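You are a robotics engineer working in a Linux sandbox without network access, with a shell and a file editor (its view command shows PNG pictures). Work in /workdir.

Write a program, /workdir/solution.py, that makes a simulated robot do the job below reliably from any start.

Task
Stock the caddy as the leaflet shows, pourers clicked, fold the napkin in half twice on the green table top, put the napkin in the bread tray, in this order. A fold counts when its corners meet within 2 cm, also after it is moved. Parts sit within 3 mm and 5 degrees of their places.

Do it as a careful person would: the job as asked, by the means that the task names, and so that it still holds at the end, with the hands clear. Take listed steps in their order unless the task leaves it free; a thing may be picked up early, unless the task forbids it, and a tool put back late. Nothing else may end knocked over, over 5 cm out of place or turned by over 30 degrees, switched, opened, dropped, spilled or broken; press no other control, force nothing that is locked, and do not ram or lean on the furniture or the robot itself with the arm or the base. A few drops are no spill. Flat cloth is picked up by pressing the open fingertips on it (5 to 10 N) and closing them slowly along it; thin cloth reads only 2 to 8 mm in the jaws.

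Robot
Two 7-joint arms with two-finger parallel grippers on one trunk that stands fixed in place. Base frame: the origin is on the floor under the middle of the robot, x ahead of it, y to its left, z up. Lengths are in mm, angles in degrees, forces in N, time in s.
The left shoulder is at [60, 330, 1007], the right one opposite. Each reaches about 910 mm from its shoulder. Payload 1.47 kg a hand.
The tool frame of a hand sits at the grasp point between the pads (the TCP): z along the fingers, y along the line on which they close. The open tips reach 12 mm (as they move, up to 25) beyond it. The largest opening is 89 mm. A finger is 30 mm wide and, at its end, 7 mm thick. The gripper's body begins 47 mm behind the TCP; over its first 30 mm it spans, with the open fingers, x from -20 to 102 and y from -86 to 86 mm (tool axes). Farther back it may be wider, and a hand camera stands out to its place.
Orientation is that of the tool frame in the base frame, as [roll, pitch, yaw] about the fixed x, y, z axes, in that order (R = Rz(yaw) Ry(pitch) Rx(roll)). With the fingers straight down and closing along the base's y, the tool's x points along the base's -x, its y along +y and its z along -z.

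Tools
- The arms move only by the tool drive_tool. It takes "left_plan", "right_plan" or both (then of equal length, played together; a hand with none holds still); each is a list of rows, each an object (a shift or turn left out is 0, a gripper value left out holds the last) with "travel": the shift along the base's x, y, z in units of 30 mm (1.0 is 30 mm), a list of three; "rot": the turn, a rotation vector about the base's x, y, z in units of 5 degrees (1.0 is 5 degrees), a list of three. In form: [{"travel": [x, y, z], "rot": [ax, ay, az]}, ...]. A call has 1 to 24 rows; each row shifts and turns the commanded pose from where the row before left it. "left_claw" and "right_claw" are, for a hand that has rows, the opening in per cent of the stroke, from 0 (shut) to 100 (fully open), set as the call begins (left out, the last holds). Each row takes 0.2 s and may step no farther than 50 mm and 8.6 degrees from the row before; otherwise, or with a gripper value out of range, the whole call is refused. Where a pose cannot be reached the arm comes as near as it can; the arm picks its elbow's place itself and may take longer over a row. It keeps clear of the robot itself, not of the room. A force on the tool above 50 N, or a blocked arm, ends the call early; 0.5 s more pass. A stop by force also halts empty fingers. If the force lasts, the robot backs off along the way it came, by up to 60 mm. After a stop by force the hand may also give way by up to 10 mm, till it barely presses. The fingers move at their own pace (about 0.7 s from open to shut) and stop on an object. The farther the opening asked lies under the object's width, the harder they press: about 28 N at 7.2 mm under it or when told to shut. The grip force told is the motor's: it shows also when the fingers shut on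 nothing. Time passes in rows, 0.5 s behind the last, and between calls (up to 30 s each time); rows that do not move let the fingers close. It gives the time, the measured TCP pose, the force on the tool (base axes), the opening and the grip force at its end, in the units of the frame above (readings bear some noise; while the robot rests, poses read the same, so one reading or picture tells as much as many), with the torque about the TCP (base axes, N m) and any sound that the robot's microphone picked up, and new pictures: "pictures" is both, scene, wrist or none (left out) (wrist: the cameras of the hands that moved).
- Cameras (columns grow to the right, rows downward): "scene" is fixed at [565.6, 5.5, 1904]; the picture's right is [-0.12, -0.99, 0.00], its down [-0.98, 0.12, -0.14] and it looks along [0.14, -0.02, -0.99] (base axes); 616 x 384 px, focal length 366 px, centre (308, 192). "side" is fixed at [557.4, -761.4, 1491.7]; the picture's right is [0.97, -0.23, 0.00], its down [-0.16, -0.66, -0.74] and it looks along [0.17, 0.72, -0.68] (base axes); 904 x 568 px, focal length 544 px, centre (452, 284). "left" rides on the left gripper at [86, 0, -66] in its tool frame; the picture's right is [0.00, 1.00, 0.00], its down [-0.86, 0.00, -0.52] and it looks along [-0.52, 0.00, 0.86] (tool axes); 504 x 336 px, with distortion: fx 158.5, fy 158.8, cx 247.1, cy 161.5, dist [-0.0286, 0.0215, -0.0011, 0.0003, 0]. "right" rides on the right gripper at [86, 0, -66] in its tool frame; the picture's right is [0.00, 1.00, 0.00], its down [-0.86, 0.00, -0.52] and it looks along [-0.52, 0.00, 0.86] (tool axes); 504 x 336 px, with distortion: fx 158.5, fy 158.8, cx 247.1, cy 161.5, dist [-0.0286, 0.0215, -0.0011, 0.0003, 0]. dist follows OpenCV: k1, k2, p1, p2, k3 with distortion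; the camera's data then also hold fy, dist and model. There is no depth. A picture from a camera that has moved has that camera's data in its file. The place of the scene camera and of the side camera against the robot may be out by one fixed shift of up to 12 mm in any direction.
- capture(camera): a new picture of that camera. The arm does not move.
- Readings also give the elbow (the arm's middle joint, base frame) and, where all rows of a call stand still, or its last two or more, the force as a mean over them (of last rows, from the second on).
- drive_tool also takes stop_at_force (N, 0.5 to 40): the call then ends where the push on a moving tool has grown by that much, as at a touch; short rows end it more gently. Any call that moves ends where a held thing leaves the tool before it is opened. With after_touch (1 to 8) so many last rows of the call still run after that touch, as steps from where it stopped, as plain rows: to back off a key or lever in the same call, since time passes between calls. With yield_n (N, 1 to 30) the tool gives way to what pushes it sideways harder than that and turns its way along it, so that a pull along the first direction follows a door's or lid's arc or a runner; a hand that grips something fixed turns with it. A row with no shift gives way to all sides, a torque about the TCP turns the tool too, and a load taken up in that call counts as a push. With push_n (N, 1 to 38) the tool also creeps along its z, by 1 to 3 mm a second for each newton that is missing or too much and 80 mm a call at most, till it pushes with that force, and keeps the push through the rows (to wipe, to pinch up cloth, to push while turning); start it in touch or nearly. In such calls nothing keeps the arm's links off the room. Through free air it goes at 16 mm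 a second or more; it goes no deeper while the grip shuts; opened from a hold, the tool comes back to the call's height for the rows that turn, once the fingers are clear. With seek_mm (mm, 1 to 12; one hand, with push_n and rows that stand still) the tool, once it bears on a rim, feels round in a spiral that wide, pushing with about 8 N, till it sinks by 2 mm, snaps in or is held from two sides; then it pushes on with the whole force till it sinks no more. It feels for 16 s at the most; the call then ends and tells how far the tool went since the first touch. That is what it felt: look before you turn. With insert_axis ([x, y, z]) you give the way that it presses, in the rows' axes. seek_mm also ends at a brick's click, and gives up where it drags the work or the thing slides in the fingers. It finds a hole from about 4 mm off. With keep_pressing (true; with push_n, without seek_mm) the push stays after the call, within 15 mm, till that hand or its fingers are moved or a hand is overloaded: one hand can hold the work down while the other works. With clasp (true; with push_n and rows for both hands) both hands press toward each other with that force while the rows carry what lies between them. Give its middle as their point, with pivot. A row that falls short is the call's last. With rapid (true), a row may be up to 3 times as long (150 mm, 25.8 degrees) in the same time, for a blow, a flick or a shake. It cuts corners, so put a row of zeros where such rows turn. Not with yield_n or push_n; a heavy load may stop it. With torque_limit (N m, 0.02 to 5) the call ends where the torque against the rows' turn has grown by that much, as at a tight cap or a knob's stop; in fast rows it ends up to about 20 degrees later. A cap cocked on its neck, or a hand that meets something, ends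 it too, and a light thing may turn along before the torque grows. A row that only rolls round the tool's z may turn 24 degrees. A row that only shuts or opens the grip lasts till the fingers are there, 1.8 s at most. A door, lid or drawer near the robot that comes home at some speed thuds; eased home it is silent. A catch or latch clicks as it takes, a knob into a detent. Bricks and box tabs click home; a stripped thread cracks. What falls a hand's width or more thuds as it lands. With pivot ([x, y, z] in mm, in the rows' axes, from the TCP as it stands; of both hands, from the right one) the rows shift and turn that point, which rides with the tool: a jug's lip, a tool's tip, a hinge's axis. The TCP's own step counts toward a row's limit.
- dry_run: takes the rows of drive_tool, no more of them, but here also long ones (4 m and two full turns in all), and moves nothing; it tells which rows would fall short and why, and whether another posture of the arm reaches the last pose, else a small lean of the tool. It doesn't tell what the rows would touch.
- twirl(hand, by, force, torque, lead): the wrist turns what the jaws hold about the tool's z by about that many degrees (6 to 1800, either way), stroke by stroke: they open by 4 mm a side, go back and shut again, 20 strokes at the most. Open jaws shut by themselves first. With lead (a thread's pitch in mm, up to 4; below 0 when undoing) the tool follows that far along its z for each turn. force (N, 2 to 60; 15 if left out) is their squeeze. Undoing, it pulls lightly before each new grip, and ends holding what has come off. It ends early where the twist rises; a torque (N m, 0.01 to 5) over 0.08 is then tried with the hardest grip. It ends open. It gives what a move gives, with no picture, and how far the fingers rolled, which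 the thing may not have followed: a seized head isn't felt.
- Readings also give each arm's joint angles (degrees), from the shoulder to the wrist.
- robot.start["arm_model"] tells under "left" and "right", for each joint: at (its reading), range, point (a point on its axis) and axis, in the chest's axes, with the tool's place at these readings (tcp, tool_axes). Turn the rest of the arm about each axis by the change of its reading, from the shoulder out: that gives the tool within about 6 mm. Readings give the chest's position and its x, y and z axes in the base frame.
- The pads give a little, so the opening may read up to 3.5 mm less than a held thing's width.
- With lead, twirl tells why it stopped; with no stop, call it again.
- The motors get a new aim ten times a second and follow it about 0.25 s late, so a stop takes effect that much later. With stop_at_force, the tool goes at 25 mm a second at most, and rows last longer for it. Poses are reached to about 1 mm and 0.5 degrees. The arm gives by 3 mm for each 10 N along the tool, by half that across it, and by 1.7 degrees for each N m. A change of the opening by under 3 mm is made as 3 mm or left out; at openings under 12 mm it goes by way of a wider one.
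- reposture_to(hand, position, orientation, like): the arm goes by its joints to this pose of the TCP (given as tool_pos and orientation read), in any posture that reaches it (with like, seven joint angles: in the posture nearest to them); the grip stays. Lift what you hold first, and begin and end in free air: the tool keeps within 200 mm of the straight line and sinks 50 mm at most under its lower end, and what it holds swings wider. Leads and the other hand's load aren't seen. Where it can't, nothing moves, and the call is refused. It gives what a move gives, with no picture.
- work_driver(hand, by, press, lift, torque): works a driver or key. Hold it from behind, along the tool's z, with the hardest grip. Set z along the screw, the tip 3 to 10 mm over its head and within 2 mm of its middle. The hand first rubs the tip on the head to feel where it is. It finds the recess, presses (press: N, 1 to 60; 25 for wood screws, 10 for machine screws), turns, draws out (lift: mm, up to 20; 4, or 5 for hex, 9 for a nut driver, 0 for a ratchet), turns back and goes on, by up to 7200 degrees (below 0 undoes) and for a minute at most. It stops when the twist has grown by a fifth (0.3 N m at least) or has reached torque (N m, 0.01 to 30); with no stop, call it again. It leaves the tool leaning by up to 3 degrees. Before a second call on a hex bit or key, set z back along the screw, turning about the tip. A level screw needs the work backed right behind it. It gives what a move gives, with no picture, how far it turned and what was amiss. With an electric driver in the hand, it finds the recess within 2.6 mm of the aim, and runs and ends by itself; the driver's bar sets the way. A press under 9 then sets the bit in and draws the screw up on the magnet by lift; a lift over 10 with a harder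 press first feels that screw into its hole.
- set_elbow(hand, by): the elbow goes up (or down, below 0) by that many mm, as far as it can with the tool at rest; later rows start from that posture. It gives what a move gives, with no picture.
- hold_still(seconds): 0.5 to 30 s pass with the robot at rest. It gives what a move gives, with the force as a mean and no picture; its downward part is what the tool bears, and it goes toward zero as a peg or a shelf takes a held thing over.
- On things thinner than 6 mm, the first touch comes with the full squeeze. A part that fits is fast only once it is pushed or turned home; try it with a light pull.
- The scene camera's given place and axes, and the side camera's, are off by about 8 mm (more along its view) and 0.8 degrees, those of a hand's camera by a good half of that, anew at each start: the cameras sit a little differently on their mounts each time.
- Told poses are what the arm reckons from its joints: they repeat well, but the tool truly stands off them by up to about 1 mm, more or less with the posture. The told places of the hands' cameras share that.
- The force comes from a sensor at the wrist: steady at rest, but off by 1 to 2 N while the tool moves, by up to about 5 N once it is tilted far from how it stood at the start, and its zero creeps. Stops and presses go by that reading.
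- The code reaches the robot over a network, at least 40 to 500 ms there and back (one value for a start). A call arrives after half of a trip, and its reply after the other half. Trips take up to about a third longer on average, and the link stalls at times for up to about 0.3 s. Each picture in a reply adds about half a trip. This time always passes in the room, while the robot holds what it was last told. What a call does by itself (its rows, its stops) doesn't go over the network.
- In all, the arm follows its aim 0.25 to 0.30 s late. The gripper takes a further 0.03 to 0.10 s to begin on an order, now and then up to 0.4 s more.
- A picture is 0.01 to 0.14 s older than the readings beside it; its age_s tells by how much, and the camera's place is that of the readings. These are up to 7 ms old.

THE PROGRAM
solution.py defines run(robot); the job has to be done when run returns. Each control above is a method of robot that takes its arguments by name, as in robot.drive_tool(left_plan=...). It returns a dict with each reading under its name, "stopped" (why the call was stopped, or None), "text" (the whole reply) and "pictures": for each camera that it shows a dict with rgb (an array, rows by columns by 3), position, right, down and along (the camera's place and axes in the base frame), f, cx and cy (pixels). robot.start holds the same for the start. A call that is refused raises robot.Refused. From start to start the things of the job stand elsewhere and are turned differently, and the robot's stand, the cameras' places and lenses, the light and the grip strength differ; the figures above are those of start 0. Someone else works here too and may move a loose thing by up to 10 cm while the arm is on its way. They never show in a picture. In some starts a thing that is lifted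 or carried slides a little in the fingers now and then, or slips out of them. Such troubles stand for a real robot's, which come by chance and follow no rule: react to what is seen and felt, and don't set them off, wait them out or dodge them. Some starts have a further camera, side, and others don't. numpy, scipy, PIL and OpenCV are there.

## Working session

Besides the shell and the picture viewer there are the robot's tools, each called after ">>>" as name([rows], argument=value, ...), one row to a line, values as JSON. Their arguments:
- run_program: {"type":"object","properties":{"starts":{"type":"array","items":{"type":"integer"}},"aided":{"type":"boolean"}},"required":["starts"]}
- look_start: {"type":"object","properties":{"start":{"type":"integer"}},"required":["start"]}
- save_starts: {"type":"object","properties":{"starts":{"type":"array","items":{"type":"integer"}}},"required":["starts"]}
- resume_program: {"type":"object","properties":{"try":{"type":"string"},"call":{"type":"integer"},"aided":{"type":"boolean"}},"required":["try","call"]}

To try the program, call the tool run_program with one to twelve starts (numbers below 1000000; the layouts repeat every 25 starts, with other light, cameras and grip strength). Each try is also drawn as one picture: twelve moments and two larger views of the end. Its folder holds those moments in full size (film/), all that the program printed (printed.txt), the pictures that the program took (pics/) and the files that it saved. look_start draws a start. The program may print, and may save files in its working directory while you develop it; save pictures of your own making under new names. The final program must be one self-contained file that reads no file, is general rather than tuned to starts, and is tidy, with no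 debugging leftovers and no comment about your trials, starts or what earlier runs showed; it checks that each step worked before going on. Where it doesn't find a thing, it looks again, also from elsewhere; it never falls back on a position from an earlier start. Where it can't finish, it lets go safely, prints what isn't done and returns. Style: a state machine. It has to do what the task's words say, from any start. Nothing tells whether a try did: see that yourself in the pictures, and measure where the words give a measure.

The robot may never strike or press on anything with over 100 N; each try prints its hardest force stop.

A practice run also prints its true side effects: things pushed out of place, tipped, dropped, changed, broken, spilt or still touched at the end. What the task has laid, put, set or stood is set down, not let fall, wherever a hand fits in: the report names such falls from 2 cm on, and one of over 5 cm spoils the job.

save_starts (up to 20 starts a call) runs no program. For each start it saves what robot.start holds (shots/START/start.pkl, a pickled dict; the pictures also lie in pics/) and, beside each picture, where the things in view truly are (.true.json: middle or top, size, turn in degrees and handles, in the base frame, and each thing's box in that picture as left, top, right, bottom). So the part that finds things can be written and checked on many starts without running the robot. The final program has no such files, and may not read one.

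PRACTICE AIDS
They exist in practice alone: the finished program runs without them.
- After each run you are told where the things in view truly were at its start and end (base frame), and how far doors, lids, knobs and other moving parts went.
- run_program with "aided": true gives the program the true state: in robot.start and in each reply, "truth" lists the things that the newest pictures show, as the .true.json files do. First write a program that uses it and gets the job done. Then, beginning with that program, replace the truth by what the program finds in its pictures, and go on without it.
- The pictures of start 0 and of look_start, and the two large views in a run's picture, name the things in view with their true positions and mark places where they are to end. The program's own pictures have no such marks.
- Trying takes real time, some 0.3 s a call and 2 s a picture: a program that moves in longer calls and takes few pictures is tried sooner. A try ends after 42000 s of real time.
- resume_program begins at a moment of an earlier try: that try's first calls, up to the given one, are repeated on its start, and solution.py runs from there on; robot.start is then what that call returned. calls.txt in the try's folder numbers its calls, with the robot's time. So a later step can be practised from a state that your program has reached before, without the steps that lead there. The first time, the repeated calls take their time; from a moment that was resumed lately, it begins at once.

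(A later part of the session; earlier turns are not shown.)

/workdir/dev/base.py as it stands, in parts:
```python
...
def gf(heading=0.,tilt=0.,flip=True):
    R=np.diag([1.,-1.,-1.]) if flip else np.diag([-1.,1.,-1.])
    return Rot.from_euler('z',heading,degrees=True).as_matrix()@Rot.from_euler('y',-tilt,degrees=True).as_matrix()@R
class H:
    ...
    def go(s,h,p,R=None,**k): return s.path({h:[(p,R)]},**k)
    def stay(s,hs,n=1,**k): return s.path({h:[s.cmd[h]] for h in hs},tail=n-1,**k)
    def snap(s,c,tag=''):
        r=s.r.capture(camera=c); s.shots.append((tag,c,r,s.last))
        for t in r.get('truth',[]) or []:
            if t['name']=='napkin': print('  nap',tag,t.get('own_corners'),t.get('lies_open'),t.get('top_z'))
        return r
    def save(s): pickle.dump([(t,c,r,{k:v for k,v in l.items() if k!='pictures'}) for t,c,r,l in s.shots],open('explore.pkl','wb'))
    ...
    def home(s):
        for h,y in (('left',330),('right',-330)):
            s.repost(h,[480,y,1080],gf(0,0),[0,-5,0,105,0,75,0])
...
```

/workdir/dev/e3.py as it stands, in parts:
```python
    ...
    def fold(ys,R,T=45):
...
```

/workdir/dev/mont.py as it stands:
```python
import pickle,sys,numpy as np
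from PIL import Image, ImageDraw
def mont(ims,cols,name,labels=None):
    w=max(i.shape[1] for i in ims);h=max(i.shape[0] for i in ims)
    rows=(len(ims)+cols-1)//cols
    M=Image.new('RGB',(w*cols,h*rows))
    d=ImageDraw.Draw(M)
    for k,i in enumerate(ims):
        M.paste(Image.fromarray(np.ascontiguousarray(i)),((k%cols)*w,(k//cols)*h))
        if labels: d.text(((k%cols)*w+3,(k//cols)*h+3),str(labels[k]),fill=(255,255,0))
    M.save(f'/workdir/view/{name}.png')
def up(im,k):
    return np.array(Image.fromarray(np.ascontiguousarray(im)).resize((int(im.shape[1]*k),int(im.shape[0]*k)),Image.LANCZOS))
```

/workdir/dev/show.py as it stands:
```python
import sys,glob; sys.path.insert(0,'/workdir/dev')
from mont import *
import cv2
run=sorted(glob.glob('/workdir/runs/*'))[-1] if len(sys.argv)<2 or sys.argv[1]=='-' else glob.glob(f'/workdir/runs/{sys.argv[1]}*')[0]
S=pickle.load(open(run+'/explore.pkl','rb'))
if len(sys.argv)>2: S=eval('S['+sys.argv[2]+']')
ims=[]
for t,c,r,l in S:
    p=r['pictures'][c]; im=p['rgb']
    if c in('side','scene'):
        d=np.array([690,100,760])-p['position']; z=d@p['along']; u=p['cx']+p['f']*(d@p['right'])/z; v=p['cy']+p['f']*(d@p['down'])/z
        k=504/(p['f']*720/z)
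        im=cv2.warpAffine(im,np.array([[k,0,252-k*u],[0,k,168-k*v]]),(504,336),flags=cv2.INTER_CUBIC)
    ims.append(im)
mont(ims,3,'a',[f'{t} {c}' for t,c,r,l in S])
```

>>> run_program(starts=[9,15,24,20], aided=true)

```text
start 9: the program ran to its end; ended at 97 s after 61 calls; force stops 0; side effects: none; picture: runs/008_start9/film.png
truly, at the start (base frame, mm): oil bottle middle [677.0, -164.0, 790.0], turned -106.0 degrees; number stand middle [694.0, -274.0, 800.0], turned -79.0 degrees; vinegar bottle middle [767.0, -370.0, 790.0], turned -77.0 degrees; salt shaker middle [612.0, -141.0, 772.0], turned -99.0 degrees; toothpick pot middle [630.0, -248.0, 767.0], turned -99.0 degrees; pepper shaker middle [696.0, -355.0, 772.0], turned -82.0 degrees; toothpick cover middle [629.0, -332.0, 756.0], turned -96.0 degrees; table number middle [575.0, -419.0, 769.0], turned -93.0 degrees; pourer middle [538.0, -122.0, 760.0], turned -71.0 degrees; pourer middle [571.0, -288.0, 760.0], turned -107.0 degrees; napkin middle [735.0, 99.0, 740.0], its own corners [[561.0, 279.0, 741.0], [559.0, -65.0, 741.0], [900.0, -73.0, 741.0], [903.0, 270.0, 741.0]], 100% lying open; green table top top [925.0, 100.0, 740.0], turned -90.0 degrees; bread tray top [761.0, 437.0, 746.0], turned -90.0 degrees; cruet caddy middle [810.0, -225.0, 751.0], turned -90.0 degrees
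truly, at the end (base frame, mm): oil bottle middle [677.0, -164.0, 790.0], turned -106.0 degrees; number stand middle [694.0, -274.0, 800.0], turned -79.0 degrees; vinegar bottle middle [767.0, -370.0, 790.0], turned -77.0 degrees; salt shaker middle [612.0, -141.0, 772.0], turned -99.0 degrees; toothpick pot middle [630.0, -248.0, 767.0], turned -99.0 degrees; pepper shaker middle [696.0, -355.0, 772.0], turned -82.0 degrees; toothpick cover middle [629.0, -332.0, 756.0], turned -96.0 degrees; table number middle [575.0, -419.0, 769.0], turned -93.0 degrees; pourer middle [538.0, -122.0, 760.0], turned -71.0 degrees; pourer middle [571.0, -288.0, 760.0], turned -107.0 degrees; napkin middle [752.0, 436.0, 758.0], its own corners [[828.0, 365.0, 747.0], [839.0, 372.0, 747.0], [842.0, 364.0, 747.0], [821.0, 366.0, 747.0]], 24% lying open; green table top top [925.0, 100.0, 740.0], turned -90.0 degrees; bread tray top [761.0, 437.0, 746.0], turned -90.0 degrees; bread tray middle [761.0, 437.0, 757.0], turned -90.0 degrees; cruet caddy middle [810.0, -225.0, 751.0], turned -90.0 degrees
two-hand turn 0 two-hand fold2 1

start 15: the program ran to its end; ended at 91 s after 59 calls; force stops 0; side effects: none; picture: runs/008_start15/film.png
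truly, at the start (base frame, mm): oil bottle middle [703.0, -136.0, 790.0], turned -79.0 degrees; number stand middle [675.0, -276.0, 800.0], turned -81.0 degrees; vinegar bottle middle [748.0, -394.0, 790.0], turned -117.0 degrees; salt shaker middle [676.0, -212.0, 772.0], turned -83.0 degrees; toothpick pot middle [631.0, -344.0, 767.0], turned -103.0 degrees; pepper shaker middle [604.0, -222.0, 772.0], turned -90.0 degrees; toothpick cover middle [543.0, -237.0, 756.0], turned -89.0 degrees; table number middle [630.0, -424.0, 769.0], turned -102.0 degrees; pourer middle [568.0, -134.0, 760.0], turned -60.0 degrees; pourer middle [613.0, -154.0, 760.0], turned -94.0 degrees; napkin middle [735.0, 99.0, 740.0], its own corners [[561.0, 279.0, 741.0], [559.0, -65.0, 741.0], [900.0, -73.0, 741.0], [903.0, 270.0, 741.0]], 100% lying open; green table top top [925.0, 100.0, 740.0], turned -90.0 degrees; bread tray top [686.0, 413.0, 746.0], turned -93.0 degrees
truly, at the end (base frame, mm): oil bottle middle [703.0, -136.0, 790.0], turned -79.0 degrees; number stand middle [675.0, -276.0, 800.0], turned -81.0 degrees; vinegar bottle middle [748.0, -394.0, 790.0], turned -117.0 degrees; salt shaker middle [676.0, -212.0, 772.0], turned -83.0 degrees; toothpick pot middle [631.0, -344.0, 767.0], turned -103.0 degrees; pepper shaker middle [604.0, -222.0, 772.0], turned -90.0 degrees; toothpick cover middle [543.0, -237.0, 756.0], turned -89.0 degrees; table number middle [630.0, -424.0, 769.0], turned -102.0 degrees; pourer middle [568.0, -134.0, 760.0], turned -60.0 degrees; pourer middle [613.0, -154.0, 760.0], turned -94.0 degrees; napkin middle [683.0, 422.0, 760.0], its own corners [[753.0, 375.0, 747.0], [767.0, 346.0, 747.0], [758.0, 322.0, 747.0], [736.0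, 400.0, 747.0]], 24% lying open; green table top top [925.0, 100.0, 740.0], turned -90.0 degrees; bread tray top [686.0, 413.0, 746.0], turned -93.0 degrees; bread tray middle [686.0, 413.0, 757.0], turned -93.0 degrees; cruet caddy middle [810.0, -225.0, 751.0], turned -90.0 degrees
two-hand turn 1 two-hand fold2 0

start 24: the program ran to its end; ended at 96 s after 56 calls; force stops 0; side effects: none; picture: runs/008_start24/film.png
truly, at the start (base frame, mm): oil bottle middle [673.0, -163.0, 790.0], turned -103.0 degrees; number stand middle [684.0, -276.0, 800.0], turned -118.0 degrees; vinegar bottle middle [740.0, -361.0, 790.0], turned -101.0 degrees; salt shaker middle [601.0, -146.0, 772.0], turned -91.0 degrees; toothpick pot middle [625.0, -377.0, 767.0], turned -117.0 degrees; pepper shaker middle [610.0, -236.0, 772.0], turned -97.0 degrees; toothpick cover middle [624.0, -299.0, 756.0], turned -82.0 degrees; table number middle [549.0, -386.0, 769.0], turned -112.0 degrees; pourer middle [527.0, -134.0, 760.0], turned -80.0 degrees; pourer middle [531.0, -213.0, 760.0], turned -78.0 degrees; napkin middle [735.0, 99.0, 740.0], its own corners [[561.0, 279.0, 741.0], [559.0, -65.0, 741.0], [900.0, -73.0, 741.0], [903.0, 270.0, 741.0]], 100% lying open; green table top top [925.0, 100.0, 740.0], turned -90.0 degrees; bread tray top [750.0, 485.0, 746.0], turned -67.0 degrees
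truly, at the end (base frame, mm): oil bottle middle [673.0, -163.0, 790.0], turned -103.0 degrees; number stand middle [684.0, -276.0, 800.0], turned -118.0 degrees; vinegar bottle middle [740.0, -361.0, 790.0], turned -101.0 degrees; salt shaker middle [601.0, -146.0, 772.0], turned -91.0 degrees; toothpick pot middle [625.0, -377.0, 767.0], turned -117.0 degrees; pepper shaker middle [610.0, -236.0, 772.0], turned -97.0 degrees; toothpick cover middle [624.0, -299.0, 756.0], turned -82.0 degrees; table number middle [549.0, -386.0, 769.0], turned -112.0 degrees; pourer middle [527.0, -134.0, 760.0], turned -80.0 degrees; pourer middle [531.0, -213.0, 760.0], turned -78.0 degrees; napkin middle [787.0, 467.0, 763.0], its own corners [[756.0, 367.0, 777.0], [820.0, 392.0, 783.0], [850.0, 478.0, 759.0], [830.0, 467.0, 754.0]], 20% lying open; green table top top [925.0, 100.0, 740.0], turned -90.0 degrees; bread tray top [750.0, 485.0, 746.0], turned -67.0 degrees; bread tray middle [750.0, 485.0, 757.0], turned -67.0 degrees; cruet caddy middle [810.0, -225.0, 751.0], turned -90.0 degrees
two-hand turn 0 two-hand fold2 0

start 20: the program ran to its end; ended at 99 s after 59 calls; force stops 0; side effects: none; picture: runs/008_start20/film.png
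truly, at the start (base frame, mm): oil bottle middle [681.0, -145.0, 790.0], turned -83.0 degrees; number stand middle [688.0, -244.0, 800.0], turned -123.0 degrees; vinegar bottle middle [771.0, -377.0, 790.0], turned -99.0 degrees; salt shaker middle [600.0, -128.0, 772.0], turned -108.0 degrees; toothpick pot middle [713.0, -396.0, 767.0], turned -90.0 degrees; pepper shaker middle [691.0, -330.0, 772.0], turned -88.0 degrees; toothpick cover middle [620.0, -367.0, 756.0], turned -108.0 degrees; table number middle [571.0, -273.0, 769.0], turned -87.0 degrees; pourer middle [616.0, -204.0, 760.0], turned -97.0 degrees; pourer middle [631.0, -298.0, 760.0], turned -98.0 degrees; napkin middle [735.0, 99.0, 740.0], its own corners [[561.0, 279.0, 741.0], [559.0, -65.0, 741.0], [900.0, -73.0, 741.0], [903.0, 270.0, 741.0]], 100% lying open; green table top top [925.0, 100.0, 740.0], turned -90.0 degrees; bread tray top [656.0, 431.0, 746.0], turned -104.0 degrees
truly, at the end (base frame, mm): oil bottle middle [681.0, -145.0, 790.0], turned -83.0 degrees; number stand middle [688.0, -244.0, 800.0], turned -123.0 degrees; vinegar bottle middle [771.0, -377.0, 790.0], turned -99.0 degrees; salt shaker middle [600.0, -128.0, 772.0], turned -108.0 degrees; toothpick pot middle [713.0, -396.0, 767.0], turned -90.0 degrees; pepper shaker middle [691.0, -330.0, 772.0], turned -88.0 degrees; toothpick cover middle [620.0, -367.0, 756.0], turned -108.0 degrees; table number middle [571.0, -273.0, 769.0], turned -87.0 degrees; pourer middle [616.0, -204.0, 760.0], turned -97.0 degrees; pourer middle [631.0, -298.0, 760.0], turned -98.0 degrees; napkin middle [627.0, 94.0, 745.0], its own corners [[726.0, 21.0, 742.0], [649.0, 28.0, 751.0], [650.0, 15.0, 747.0], [729.0, 22.0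, 741.0]], 27% lying open; green table top top [925.0, 100.0, 740.0], turned -90.0 degrees; bread tray top [656.0, 431.0, 746.0], turned -104.0 degrees; bread tray middle [656.0, 431.0, 757.0], turned -104.0 degrees; cruet caddy middle [810.0, -225.0, 751.0], turned -90.0 degrees
two-hand turn 1 two-hand fold2 1
```

```bash
cd /workdir; for r in runs/008*; do echo $r; grep -E "nap|STOP" $r/log.txt | sed 's/\.0//g' | uniq; done
```

```text
runs/008_start15
  nap pinch [[492, 269, 746], [492, -74, 743], [817, -83, 741], [825, 260, 741]] 1 746
  nap top [[543, 269, 889], [546, -73, 883], [746, -71, 741], [739, 271, 741]] 0.64 889
  nap end [[718, 271, 758], [726, -71, 755], [749, -72, 741], [738, 271, 741]] 0.54 758
  nap fold1 [[737, 269, 742], [739, -69, 742], [749, -72, 741], [738, 271, 741]] 0.54 758
  nap turned [[837, 19, 742], [508, -19, 742], [509, -31, 741], [839, 19, 741]] 0.53 758
  nap slid [[819, 21, 742], [481, -17, 740], [483, -30, 739], [821, 21, 741]] 0.54 757
  nap pinch [[807, 17, 742], [473, -13, 747], [474, -26, 741], [811, 16, 741]] 0.52 762
  nap top [[728, 5, 742], [498, 22, 871], [498, 46, 850], [732, 4, 741]] 0.34 910
  nap end [[730, 4, 743], [722, -43, 757], [711, -52, 757], [734, 4, 741]] 0.28 785
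  nap fold2 [[730, 4, 742], [726, -46, 741], [714, -55, 741], [734, 3, 741]] 0.29 780
  nap over [[649, 3, 742], [645, -47, 741], [633, -55, 741], [653, 3, 741]] 0.29 780
  nap pinch [[639, 1, 742], [634, -49, 741], [621, -58, 741], [643, 1, 741]] 0.29 781
  nap hang [[598, 20, 801], [580, 5, 786], [587, -22, 808], [603, 31, 793]] 0.1 967
  nap over tray [[745, 378, 757], [757, 354, 747], [759, 323, 765], [753, 388, 748]] 0.1 922
  nap down [[753, 376, 747], [766, 346, 747], [757, 323, 747], [736, 401, 747]] 0.23 784
  nap done [[753, 375, 747], [767, 346, 747], [758, 322, 747], [736, 400, 747]] 0.24 786
runs/008_start20
  nap pinch [[492, 269, 746], [488, -75, 750], [822, -85, 741], [822, 258, 741]] 1 750
  nap top [[543, 269, 888], [541, -73, 893], [735, -88, 741], [742, 256, 741]] 0.63 893
  nap end [[721, 255, 757], [714, -88, 762], [745, -89, 741], [739, 255, 741]] 0.52 762
  nap fold1 [[739, 252, 749], [730, -88, 742], [745, -89, 741], [739, 255, 741]] 0.52 758
  nap turned [[822, 21, 741], [489, -19, 743], [495, -31, 741], [824, 23, 741]] 0.53 758
  nap slid [[818, 23, 741], [478, -16, 740], [484, -29, 739], [820, 24, 741]] 0.53 757
  nap pinch [[811, 29, 741], [481, -9, 757], [488, -26, 749], [813, 31, 741]] 0.5 757
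  nap top [[726, 21, 742], [538, -9, 900], [542, -26, 891], [729, 22, 741]] 0.29 900
  nap end [[726, 21, 742], [645, 10, 835], [645, -7, 826], [729, 22, 741]] 0.27 845
  nap fold2 [[726, 21, 742], [649, 28, 751], [650, 15, 747], [729, 22, 741]] 0.27 784
  nap over [[726, 21, 742], [649, 28, 751], [650, 15, 747], [729, 22, 741]] 0.27 784
  nap pinch [[726, 21, 742], [649, 28, 751], [650, 15, 747], [729, 22, 741]] 0.27 784
  nap hang [[726, 21, 742], [649, 28, 751], [650, 15, 747], [729, 22, 741]] 0.27 784
  nap over tray [[726, 21, 742], [649, 28, 751], [650, 15, 747], [729, 22, 741]] 0.27 784
  nap down [[726, 21, 742], [649, 28, 751], [650, 15, 747], [729, 22, 741]] 0.27 784
  nap done [[726, 21, 742], [649, 28, 751], [650, 15, 747], [729, 22, 741]] 0.27 784
runs/008_start24
  nap pinch [[493, 269, 745], [493, -73, 747], [823, -78, 741], [819, 264, 741]] 1 747
  nap top [[544, 270, 889], [544, -73, 888], [742, -80, 741], [741, 262, 741]] 0.64 889
  nap end [[721, 262, 758], [723, -80, 759], [752, -82, 741], [740, 261, 741]] 0.55 759
  nap fold1 [[738, 261, 742], [739, -79, 743], [752, -82, 741], [739, 261, 741]] 0.55 758
  nap turned [[822, 6, 742], [484, -1, 742], [481, -14, 739], [823, 5, 741]] 0.53 757
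  nap pinch [[822, 6, 742], [483, 0, 747], [480, -12, 743], [823, 5, 741]] 0.53 757
  nap top [[734, -5, 742], [496, 43, 873], [489, 65, 858], [735, -6, 741]] 0.35 898
  nap end [[735, -5, 742], [709, -59, 759], [700, -71, 764], [736, -6, 741]] 0.29 773
  nap fold2 [[735, -5, 742], [712, -63, 741], [705, -75, 741], [736, -6, 741]] 0.31 770
  nap over [[659, -5, 742], [636, -62, 741], [630, -75, 741], [660, -6, 741]] 0.32 770
  nap pinch [[657, -4, 742], [627, -62, 741], [610, -76, 741], [657, -5, 741]] 0.31 777
  nap hang [[607, 47, 741], [575, 19, 741], [616, 41, 777], [569, 84, 775]] 0.14 957
  nap over tray [[753, 366, 775], [817, 390, 785], [858, 468, 771], [841, 452, 752]] 0.17 912
  nap down [[756, 367, 777], [819, 392, 783], [846, 472, 766], [828, 466, 757]] 0.19 798
  nap done [[756, 367, 777], [820, 392, 783], [850, 478, 759], [830, 467, 754]] 0.2 792
runs/008_start9
  nap pinch [[496, 269, 741], [488, -73, 750], [822, -85, 741], [822, 257, 741]] 1 750
  nap top [[546, 268, 885], [541, -73, 894], [736, -92, 741], [746, 251, 741]] 0.64 894
  nap end [[727, 250, 754], [715, -91, 763], [748, -94, 741], [743, 250, 741]] 0.54 764
  nap fold1 [[741, 249, 742], [731, -92, 742], [748, -94, 741], [743, 250, 741]] 0.54 759
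  nap turned [[812, 4, 742], [473, 9, 736], [473, -7, 730], [812, 2, 741]] 0.55 758
  nap slid [[818, 4, 742], [482, 10, 742], [480, -6, 738], [818, 1, 741]] 0.54 758
  nap pinch [[816, 2, 742], [482, 11, 755], [485, -2, 751], [817, 1, 741]] 0.53 758
  nap top [[731, -1, 742], [540, 10, 900], [540, -3, 897], [732, -2, 741]] 0.31 902
  nap end [[746, 1, 742], [712, 5, 771], [712, -8, 768], [746, 1, 741]] 0.26 772
  nap fold2 [[746, 1, 742], [744, 5, 743], [738, -6, 743], [746, 1, 741]] 0.28 766
  nap over [[647, 0, 742], [645, 5, 743], [638, -6, 743], [646, 1, 741]] 0.28 766
  nap pinch [[645, 1, 742], [642, 6, 743], [632, -6, 743], [645, 1, 741]] 0.26 768
  nap hang [[592, 15, 796], [597, 21, 800], [604, 8, 809], [583, 17, 794]] 08 974
  nap over tray [[824, 371, 750], [836, 376, 754], [841, 364, 762], [810, 376, 748]] 09 928
  nap down [[828, 366, 747], [839, 373, 747], [842, 365, 747], [821, 366, 747]] 0.23 784
  nap done [[828, 365, 747], [839, 372, 747], [842, 364, 747], [821, 366, 747]] 0.24 780
```

```bash
cd /workdir; python3 dev/show.py 008_start9
```

```text
(no output)
```

View /workdir/view/a.png

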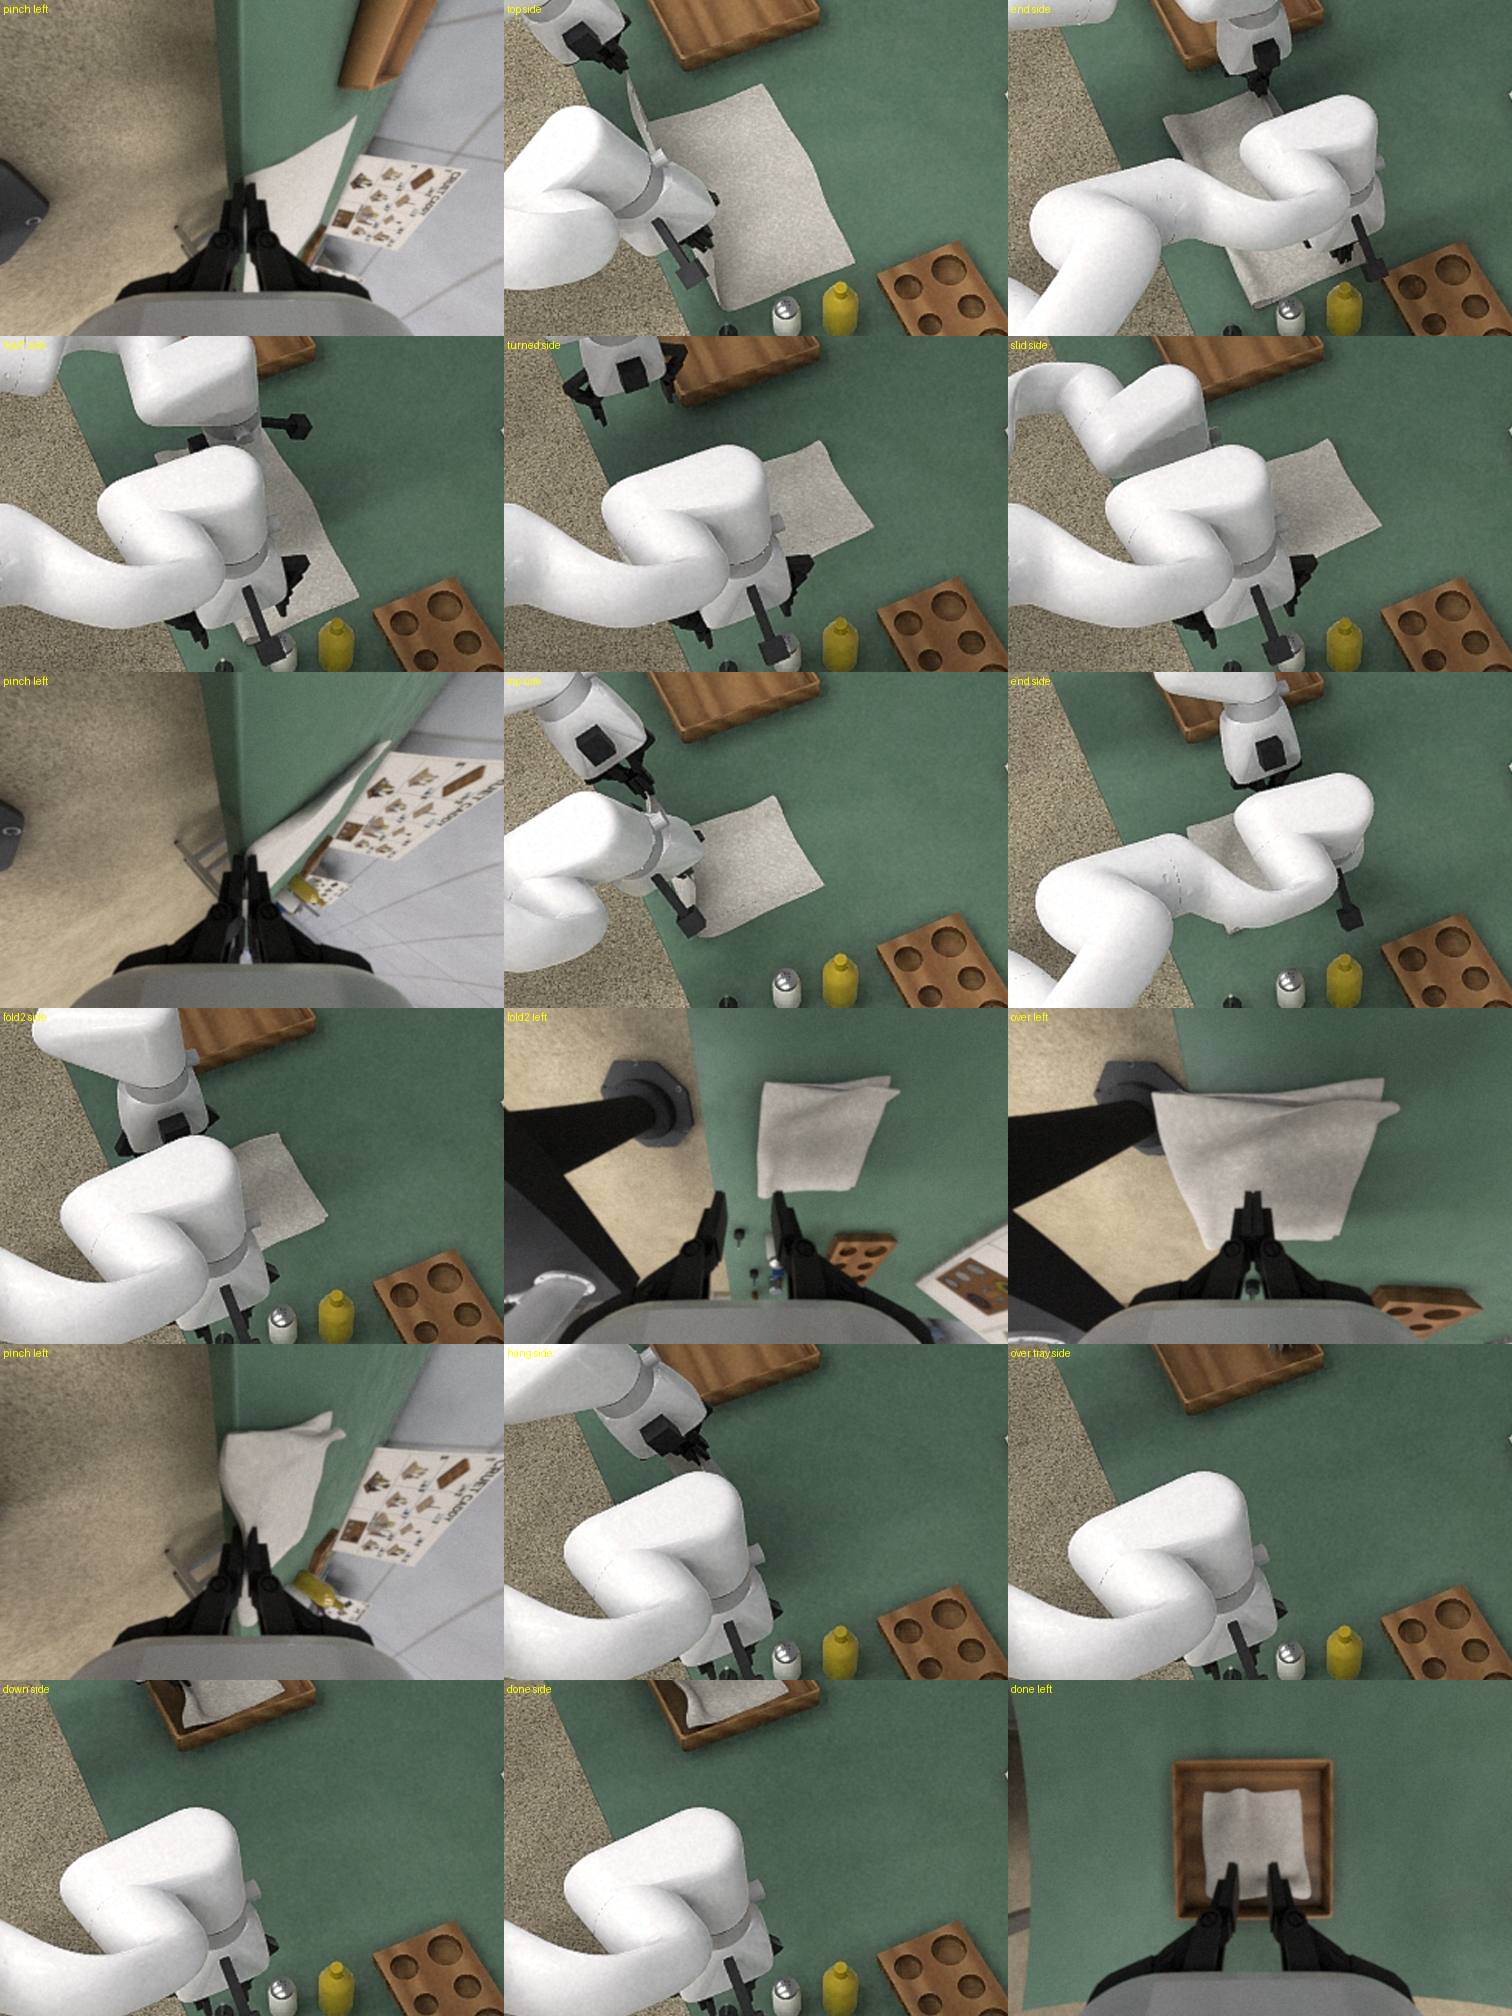

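```bash
cd /workdir
cat > dev/e4.py <<'E'
def run(robot):
    h=H(robot)
    h.home()
    T={}
    for t in robot.start['truth']: T.setdefault(t['name'],t)
    def look(c,hd,tilt,tag):
        R=gf(hd,tilt); h.go('right',np.array(c)-R@[86,0,-66],R); h.stay(['right'],1); h.snap('right',tag)
    look([680,-270,1150],0,30,'ov0')
    look([640,-150,1100],0,30,'ov1')
    look([640,-420,1100],0,30,'ov2')
    look([800,-225,1020],0,30,'cal0')
    look([770,-170,1020],45,30,'cal1')
    look([770,-280,1020],-45,30,'cal2')
    look([740,-225,1020],0,50,'cal3')
    for n,dx,z in (('toothpick cover',-70,890),('pourer',-70,890),('table number',-80,890),('salt shaker',-90,920),('toothpick pot',-70,920)):
        c=T[n]['centre']
        look([c[0]+dx,c[1],1000],0,40,'via') if 0 else h.go('right',np.array([c[0]+dx,c[1],1020])-gf(0,40)@[86,0,-66],gf(0,40))
        look([c[0]+dx,c[1],z],0,40,n)
        h.go('right',h.cmd['right'][0]+[0,0,100])
    h.go('right',[500,-300,1000],gf(0,0))
    h.go('right',[470,-300,900],gf(90,0)); h.go('right',[470,-300,900],gf(170,0))
    for y in (-130,-230,-330,-420):
        R=gf(0,35,False); h.go('right',np.array([470,y,805])-R@[86,0,-66],R); h.stay(['right'],1); h.snap('right','low')
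    h.save()
E
cat dev/base.py dev/e4.py > solution.py
```

```text
(no output)
```

>>> run_program(starts=[9,3], aided=true)

```text
start 9: the program ran to its end; ended at 77 s after 63 calls; force stops 0; side effects: none; picture: runs/009_start9/film.png
truly, at the start (base frame, mm): oil bottle middle [677.0, -164.0, 790.0], turned -106.0 degrees; number stand middle [694.0, -274.0, 800.0], turned -79.0 degrees; vinegar bottle middle [767.0, -370.0, 790.0], turned -77.0 degrees; salt shaker middle [612.0, -141.0, 772.0], turned -99.0 degrees; toothpick pot middle [630.0, -248.0, 767.0], turned -99.0 degrees; pepper shaker middle [696.0, -355.0, 772.0], turned -82.0 degrees; toothpick cover middle [629.0, -332.0, 756.0], turned -96.0 degrees; table number middle [575.0, -419.0, 769.0], turned -93.0 degrees; pourer middle [538.0, -122.0, 760.0], turned -71.0 degrees; pourer middle [571.0, -288.0, 760.0], turned -107.0 degrees; napkin middle [735.0, 99.0, 740.0], its own corners [[561.0, 279.0, 741.0], [559.0, -65.0, 741.0], [900.0, -73.0, 741.0], [903.0, 270.0, 741.0]], 100% lying open; green table top top [925.0, 100.0, 740.0], turned -90.0 degrees; bread tray top [761.0, 437.0, 746.0], turned -90.0 degrees; cruet caddy middle [810.0, -225.0, 751.0], turned -90.0 degrees
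truly, at the end (base frame, mm): oil bottle middle [677.0, -164.0, 790.0], turned -106.0 degrees; number stand middle [694.0, -274.0, 800.0], turned -79.0 degrees; vinegar bottle middle [767.0, -370.0, 790.0], turned -77.0 degrees; salt shaker middle [612.0, -141.0, 772.0], turned -99.0 degrees; toothpick pot middle [630.0, -248.0, 767.0], turned -99.0 degrees; pepper shaker middle [696.0, -355.0, 772.0], turned -82.0 degrees; toothpick cover middle [629.0, -332.0, 756.0], turned -96.0 degrees; table number middle [557.0, -483.0, 750.0], turned -11.0 degrees; pourer middle [538.0, -122.0, 760.0], turned -71.0 degrees; pourer middle [571.0, -288.0, 760.0], turned -107.0 degrees; napkin middle [735.0, 99.0, 740.0], its own corners [[561.0, 279.0, 741.0], [559.0, -65.0, 741.0], [900.0, -73.0, 741.0], [903.0, 270.0, 741.0]], 100% lying open; green table top top [925.0, 100.0, 740.0], turned -90.0 degrees; bread tray top [761.0, 437.0, 746.0], turned -90.0 degrees; cruet caddy middle [810.0, -225.0, 751.0], turned -90.0 degrees; bread tray middle [761.0, 437.0, 757.0], turned -90.0 degrees

start 3: the program ran to its end; ended at 83 s after 63 calls; force stops 0; side effects: none; picture: runs/009_start3/film.png
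truly, at the start (base frame, mm): oil bottle middle [683.0, -133.0, 790.0], turned -88.0 degrees; number stand middle [682.0, -261.0, 800.0], turned -76.0 degrees; vinegar bottle middle [764.0, -376.0, 790.0], turned -102.0 degrees; salt shaker middle [625.0, -149.0, 772.0], turned -98.0 degrees; toothpick pot middle [671.0, -358.0, 767.0], turned -83.0 degrees; pepper shaker middle [613.0, -246.0, 772.0], turned -96.0 degrees; toothpick cover middle [543.0, -240.0, 756.0], turned -103.0 degrees; table number middle [596.0, -400.0, 769.0], turned -79.0 degrees; pourer middle [627.0, -92.0, 760.0], turned -118.0 degrees; pourer middle [544.0, -128.0, 760.0], turned -58.0 degrees; napkin middle [735.0, 99.0, 740.0], its own corners [[561.0, 279.0, 741.0], [559.0, -65.0, 741.0], [900.0, -73.0, 741.0], [903.0, 270.0, 741.0]], 100% lying open; green table top top [925.0, 100.0, 740.0], turned -90.0 degrees; bread tray top [765.0, 440.0, 746.0], turned -75.0 degrees
truly, at the end (base frame, mm): oil bottle middle [683.0, -133.0, 790.0], turned -88.0 degrees; number stand middle [682.0, -261.0, 800.0], turned -76.0 degrees; vinegar bottle middle [764.0, -376.0, 790.0], turned -102.0 degrees; salt shaker middle [625.0, -149.0, 772.0], turned -98.0 degrees; toothpick pot middle [671.0, -358.0, 767.0], turned -83.0 degrees; pepper shaker middle [613.0, -247.0, 772.0], turned -94.0 degrees; toothpick cover middle [543.0, -240.0, 756.0], turned -103.0 degrees; table number middle [613.0, -507.0, 762.0], turned -90.0 degrees; pourer middle [627.0, -92.0, 760.0], turned -118.0 degrees; pourer middle [544.0, -128.0, 760.0], turned -58.0 degrees; napkin middle [735.0, 99.0, 740.0], its own corners [[561.0, 279.0, 741.0], [559.0, -65.0, 741.0], [900.0, -73.0, 741.0], [903.0, 270.0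, 741.0]], 100% lying open; green table top top [925.0, 100.0, 740.0], turned -90.0 degrees; bread tray top [765.0, 440.0, 746.0], turned -75.0 degrees; cruet caddy middle [810.0, -225.0, 751.0], turned -90.0 degrees
```

```bash
cd /workdir; tail -12 runs/009_start9/log.txt | cut -c1-130; python3 dev/show.py 009_start9 "2:17"
```

```text
r t 68.7 p [ 578.6 -129.4  801.3] err [0.3 0.6 1. ] 0.26 F [0.5, -0.4, -0.3] gap 88.8 0.0
r t 69.5 p [ 578.2 -129.   801.6] err [-0.1  1.   1.3] 0.14 F [0.3, -0.3, -0.4] gap 88.8 0.0
  nap low [[561.0, 279.0, 741.0], [559.0, -65.0, 741.0], [900.0, -73.0, 741.0], [903.0, 270.0, 741.0]] 1.0 742.0
r t 71.6 p [ 579.3 -228.1  800.9] err [1.  1.9 0.6] 0.19 F [0.2, -0.1, -0.5] gap 88.8 0.1
r t 72.4 p [ 579.3 -228.   801. ] err [1.  2.  0.7] 0.14 F [0.2, -0.1, -0.4] gap 88.8 0.1
  nap low [[561.0, 279.0, 741.0], [559.0, -65.0, 741.0], [900.0, -73.0, 741.0], [903.0, 270.0, 741.0]] 1.0 742.0
r t 73.7 p [ 578.4 -327.5  801.7] err [0.1 2.5 1.4] 0.2 F [0.4, -0.5, -0.3] gap 88.8 0.0
r t 74.5 p [ 578.8 -327.6  801.7] err [0.5 2.4 1.4] 0.09 F [0.6, -0.6, -0.4] gap 88.8 0.1
  nap low [[561.0, 279.0, 741.0], [559.0, -65.0, 741.0], [900.0, -73.0, 741.0], [903.0, 270.0, 741.0]] 1.0 742.0
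r t 75.8 p [ 578.8 -417.7  801.4] err [0.5 2.3 1.1] 0.1 F [0.4, -0.6, -0.7] gap 88.8 0.2
r t 76.6 p [ 578.9 -417.6  801.3] err [0.6 2.4 1. ] 0.09 F [0.6, -0.4, -0.5] gap 88.8 0.1
  nap low [[561.0, 279.0, 741.0], [559.0, -65.0, 741.0], [900.0, -73.0, 741.0], [903.0, 270.0, 741.0]] 1.0 742.0
```

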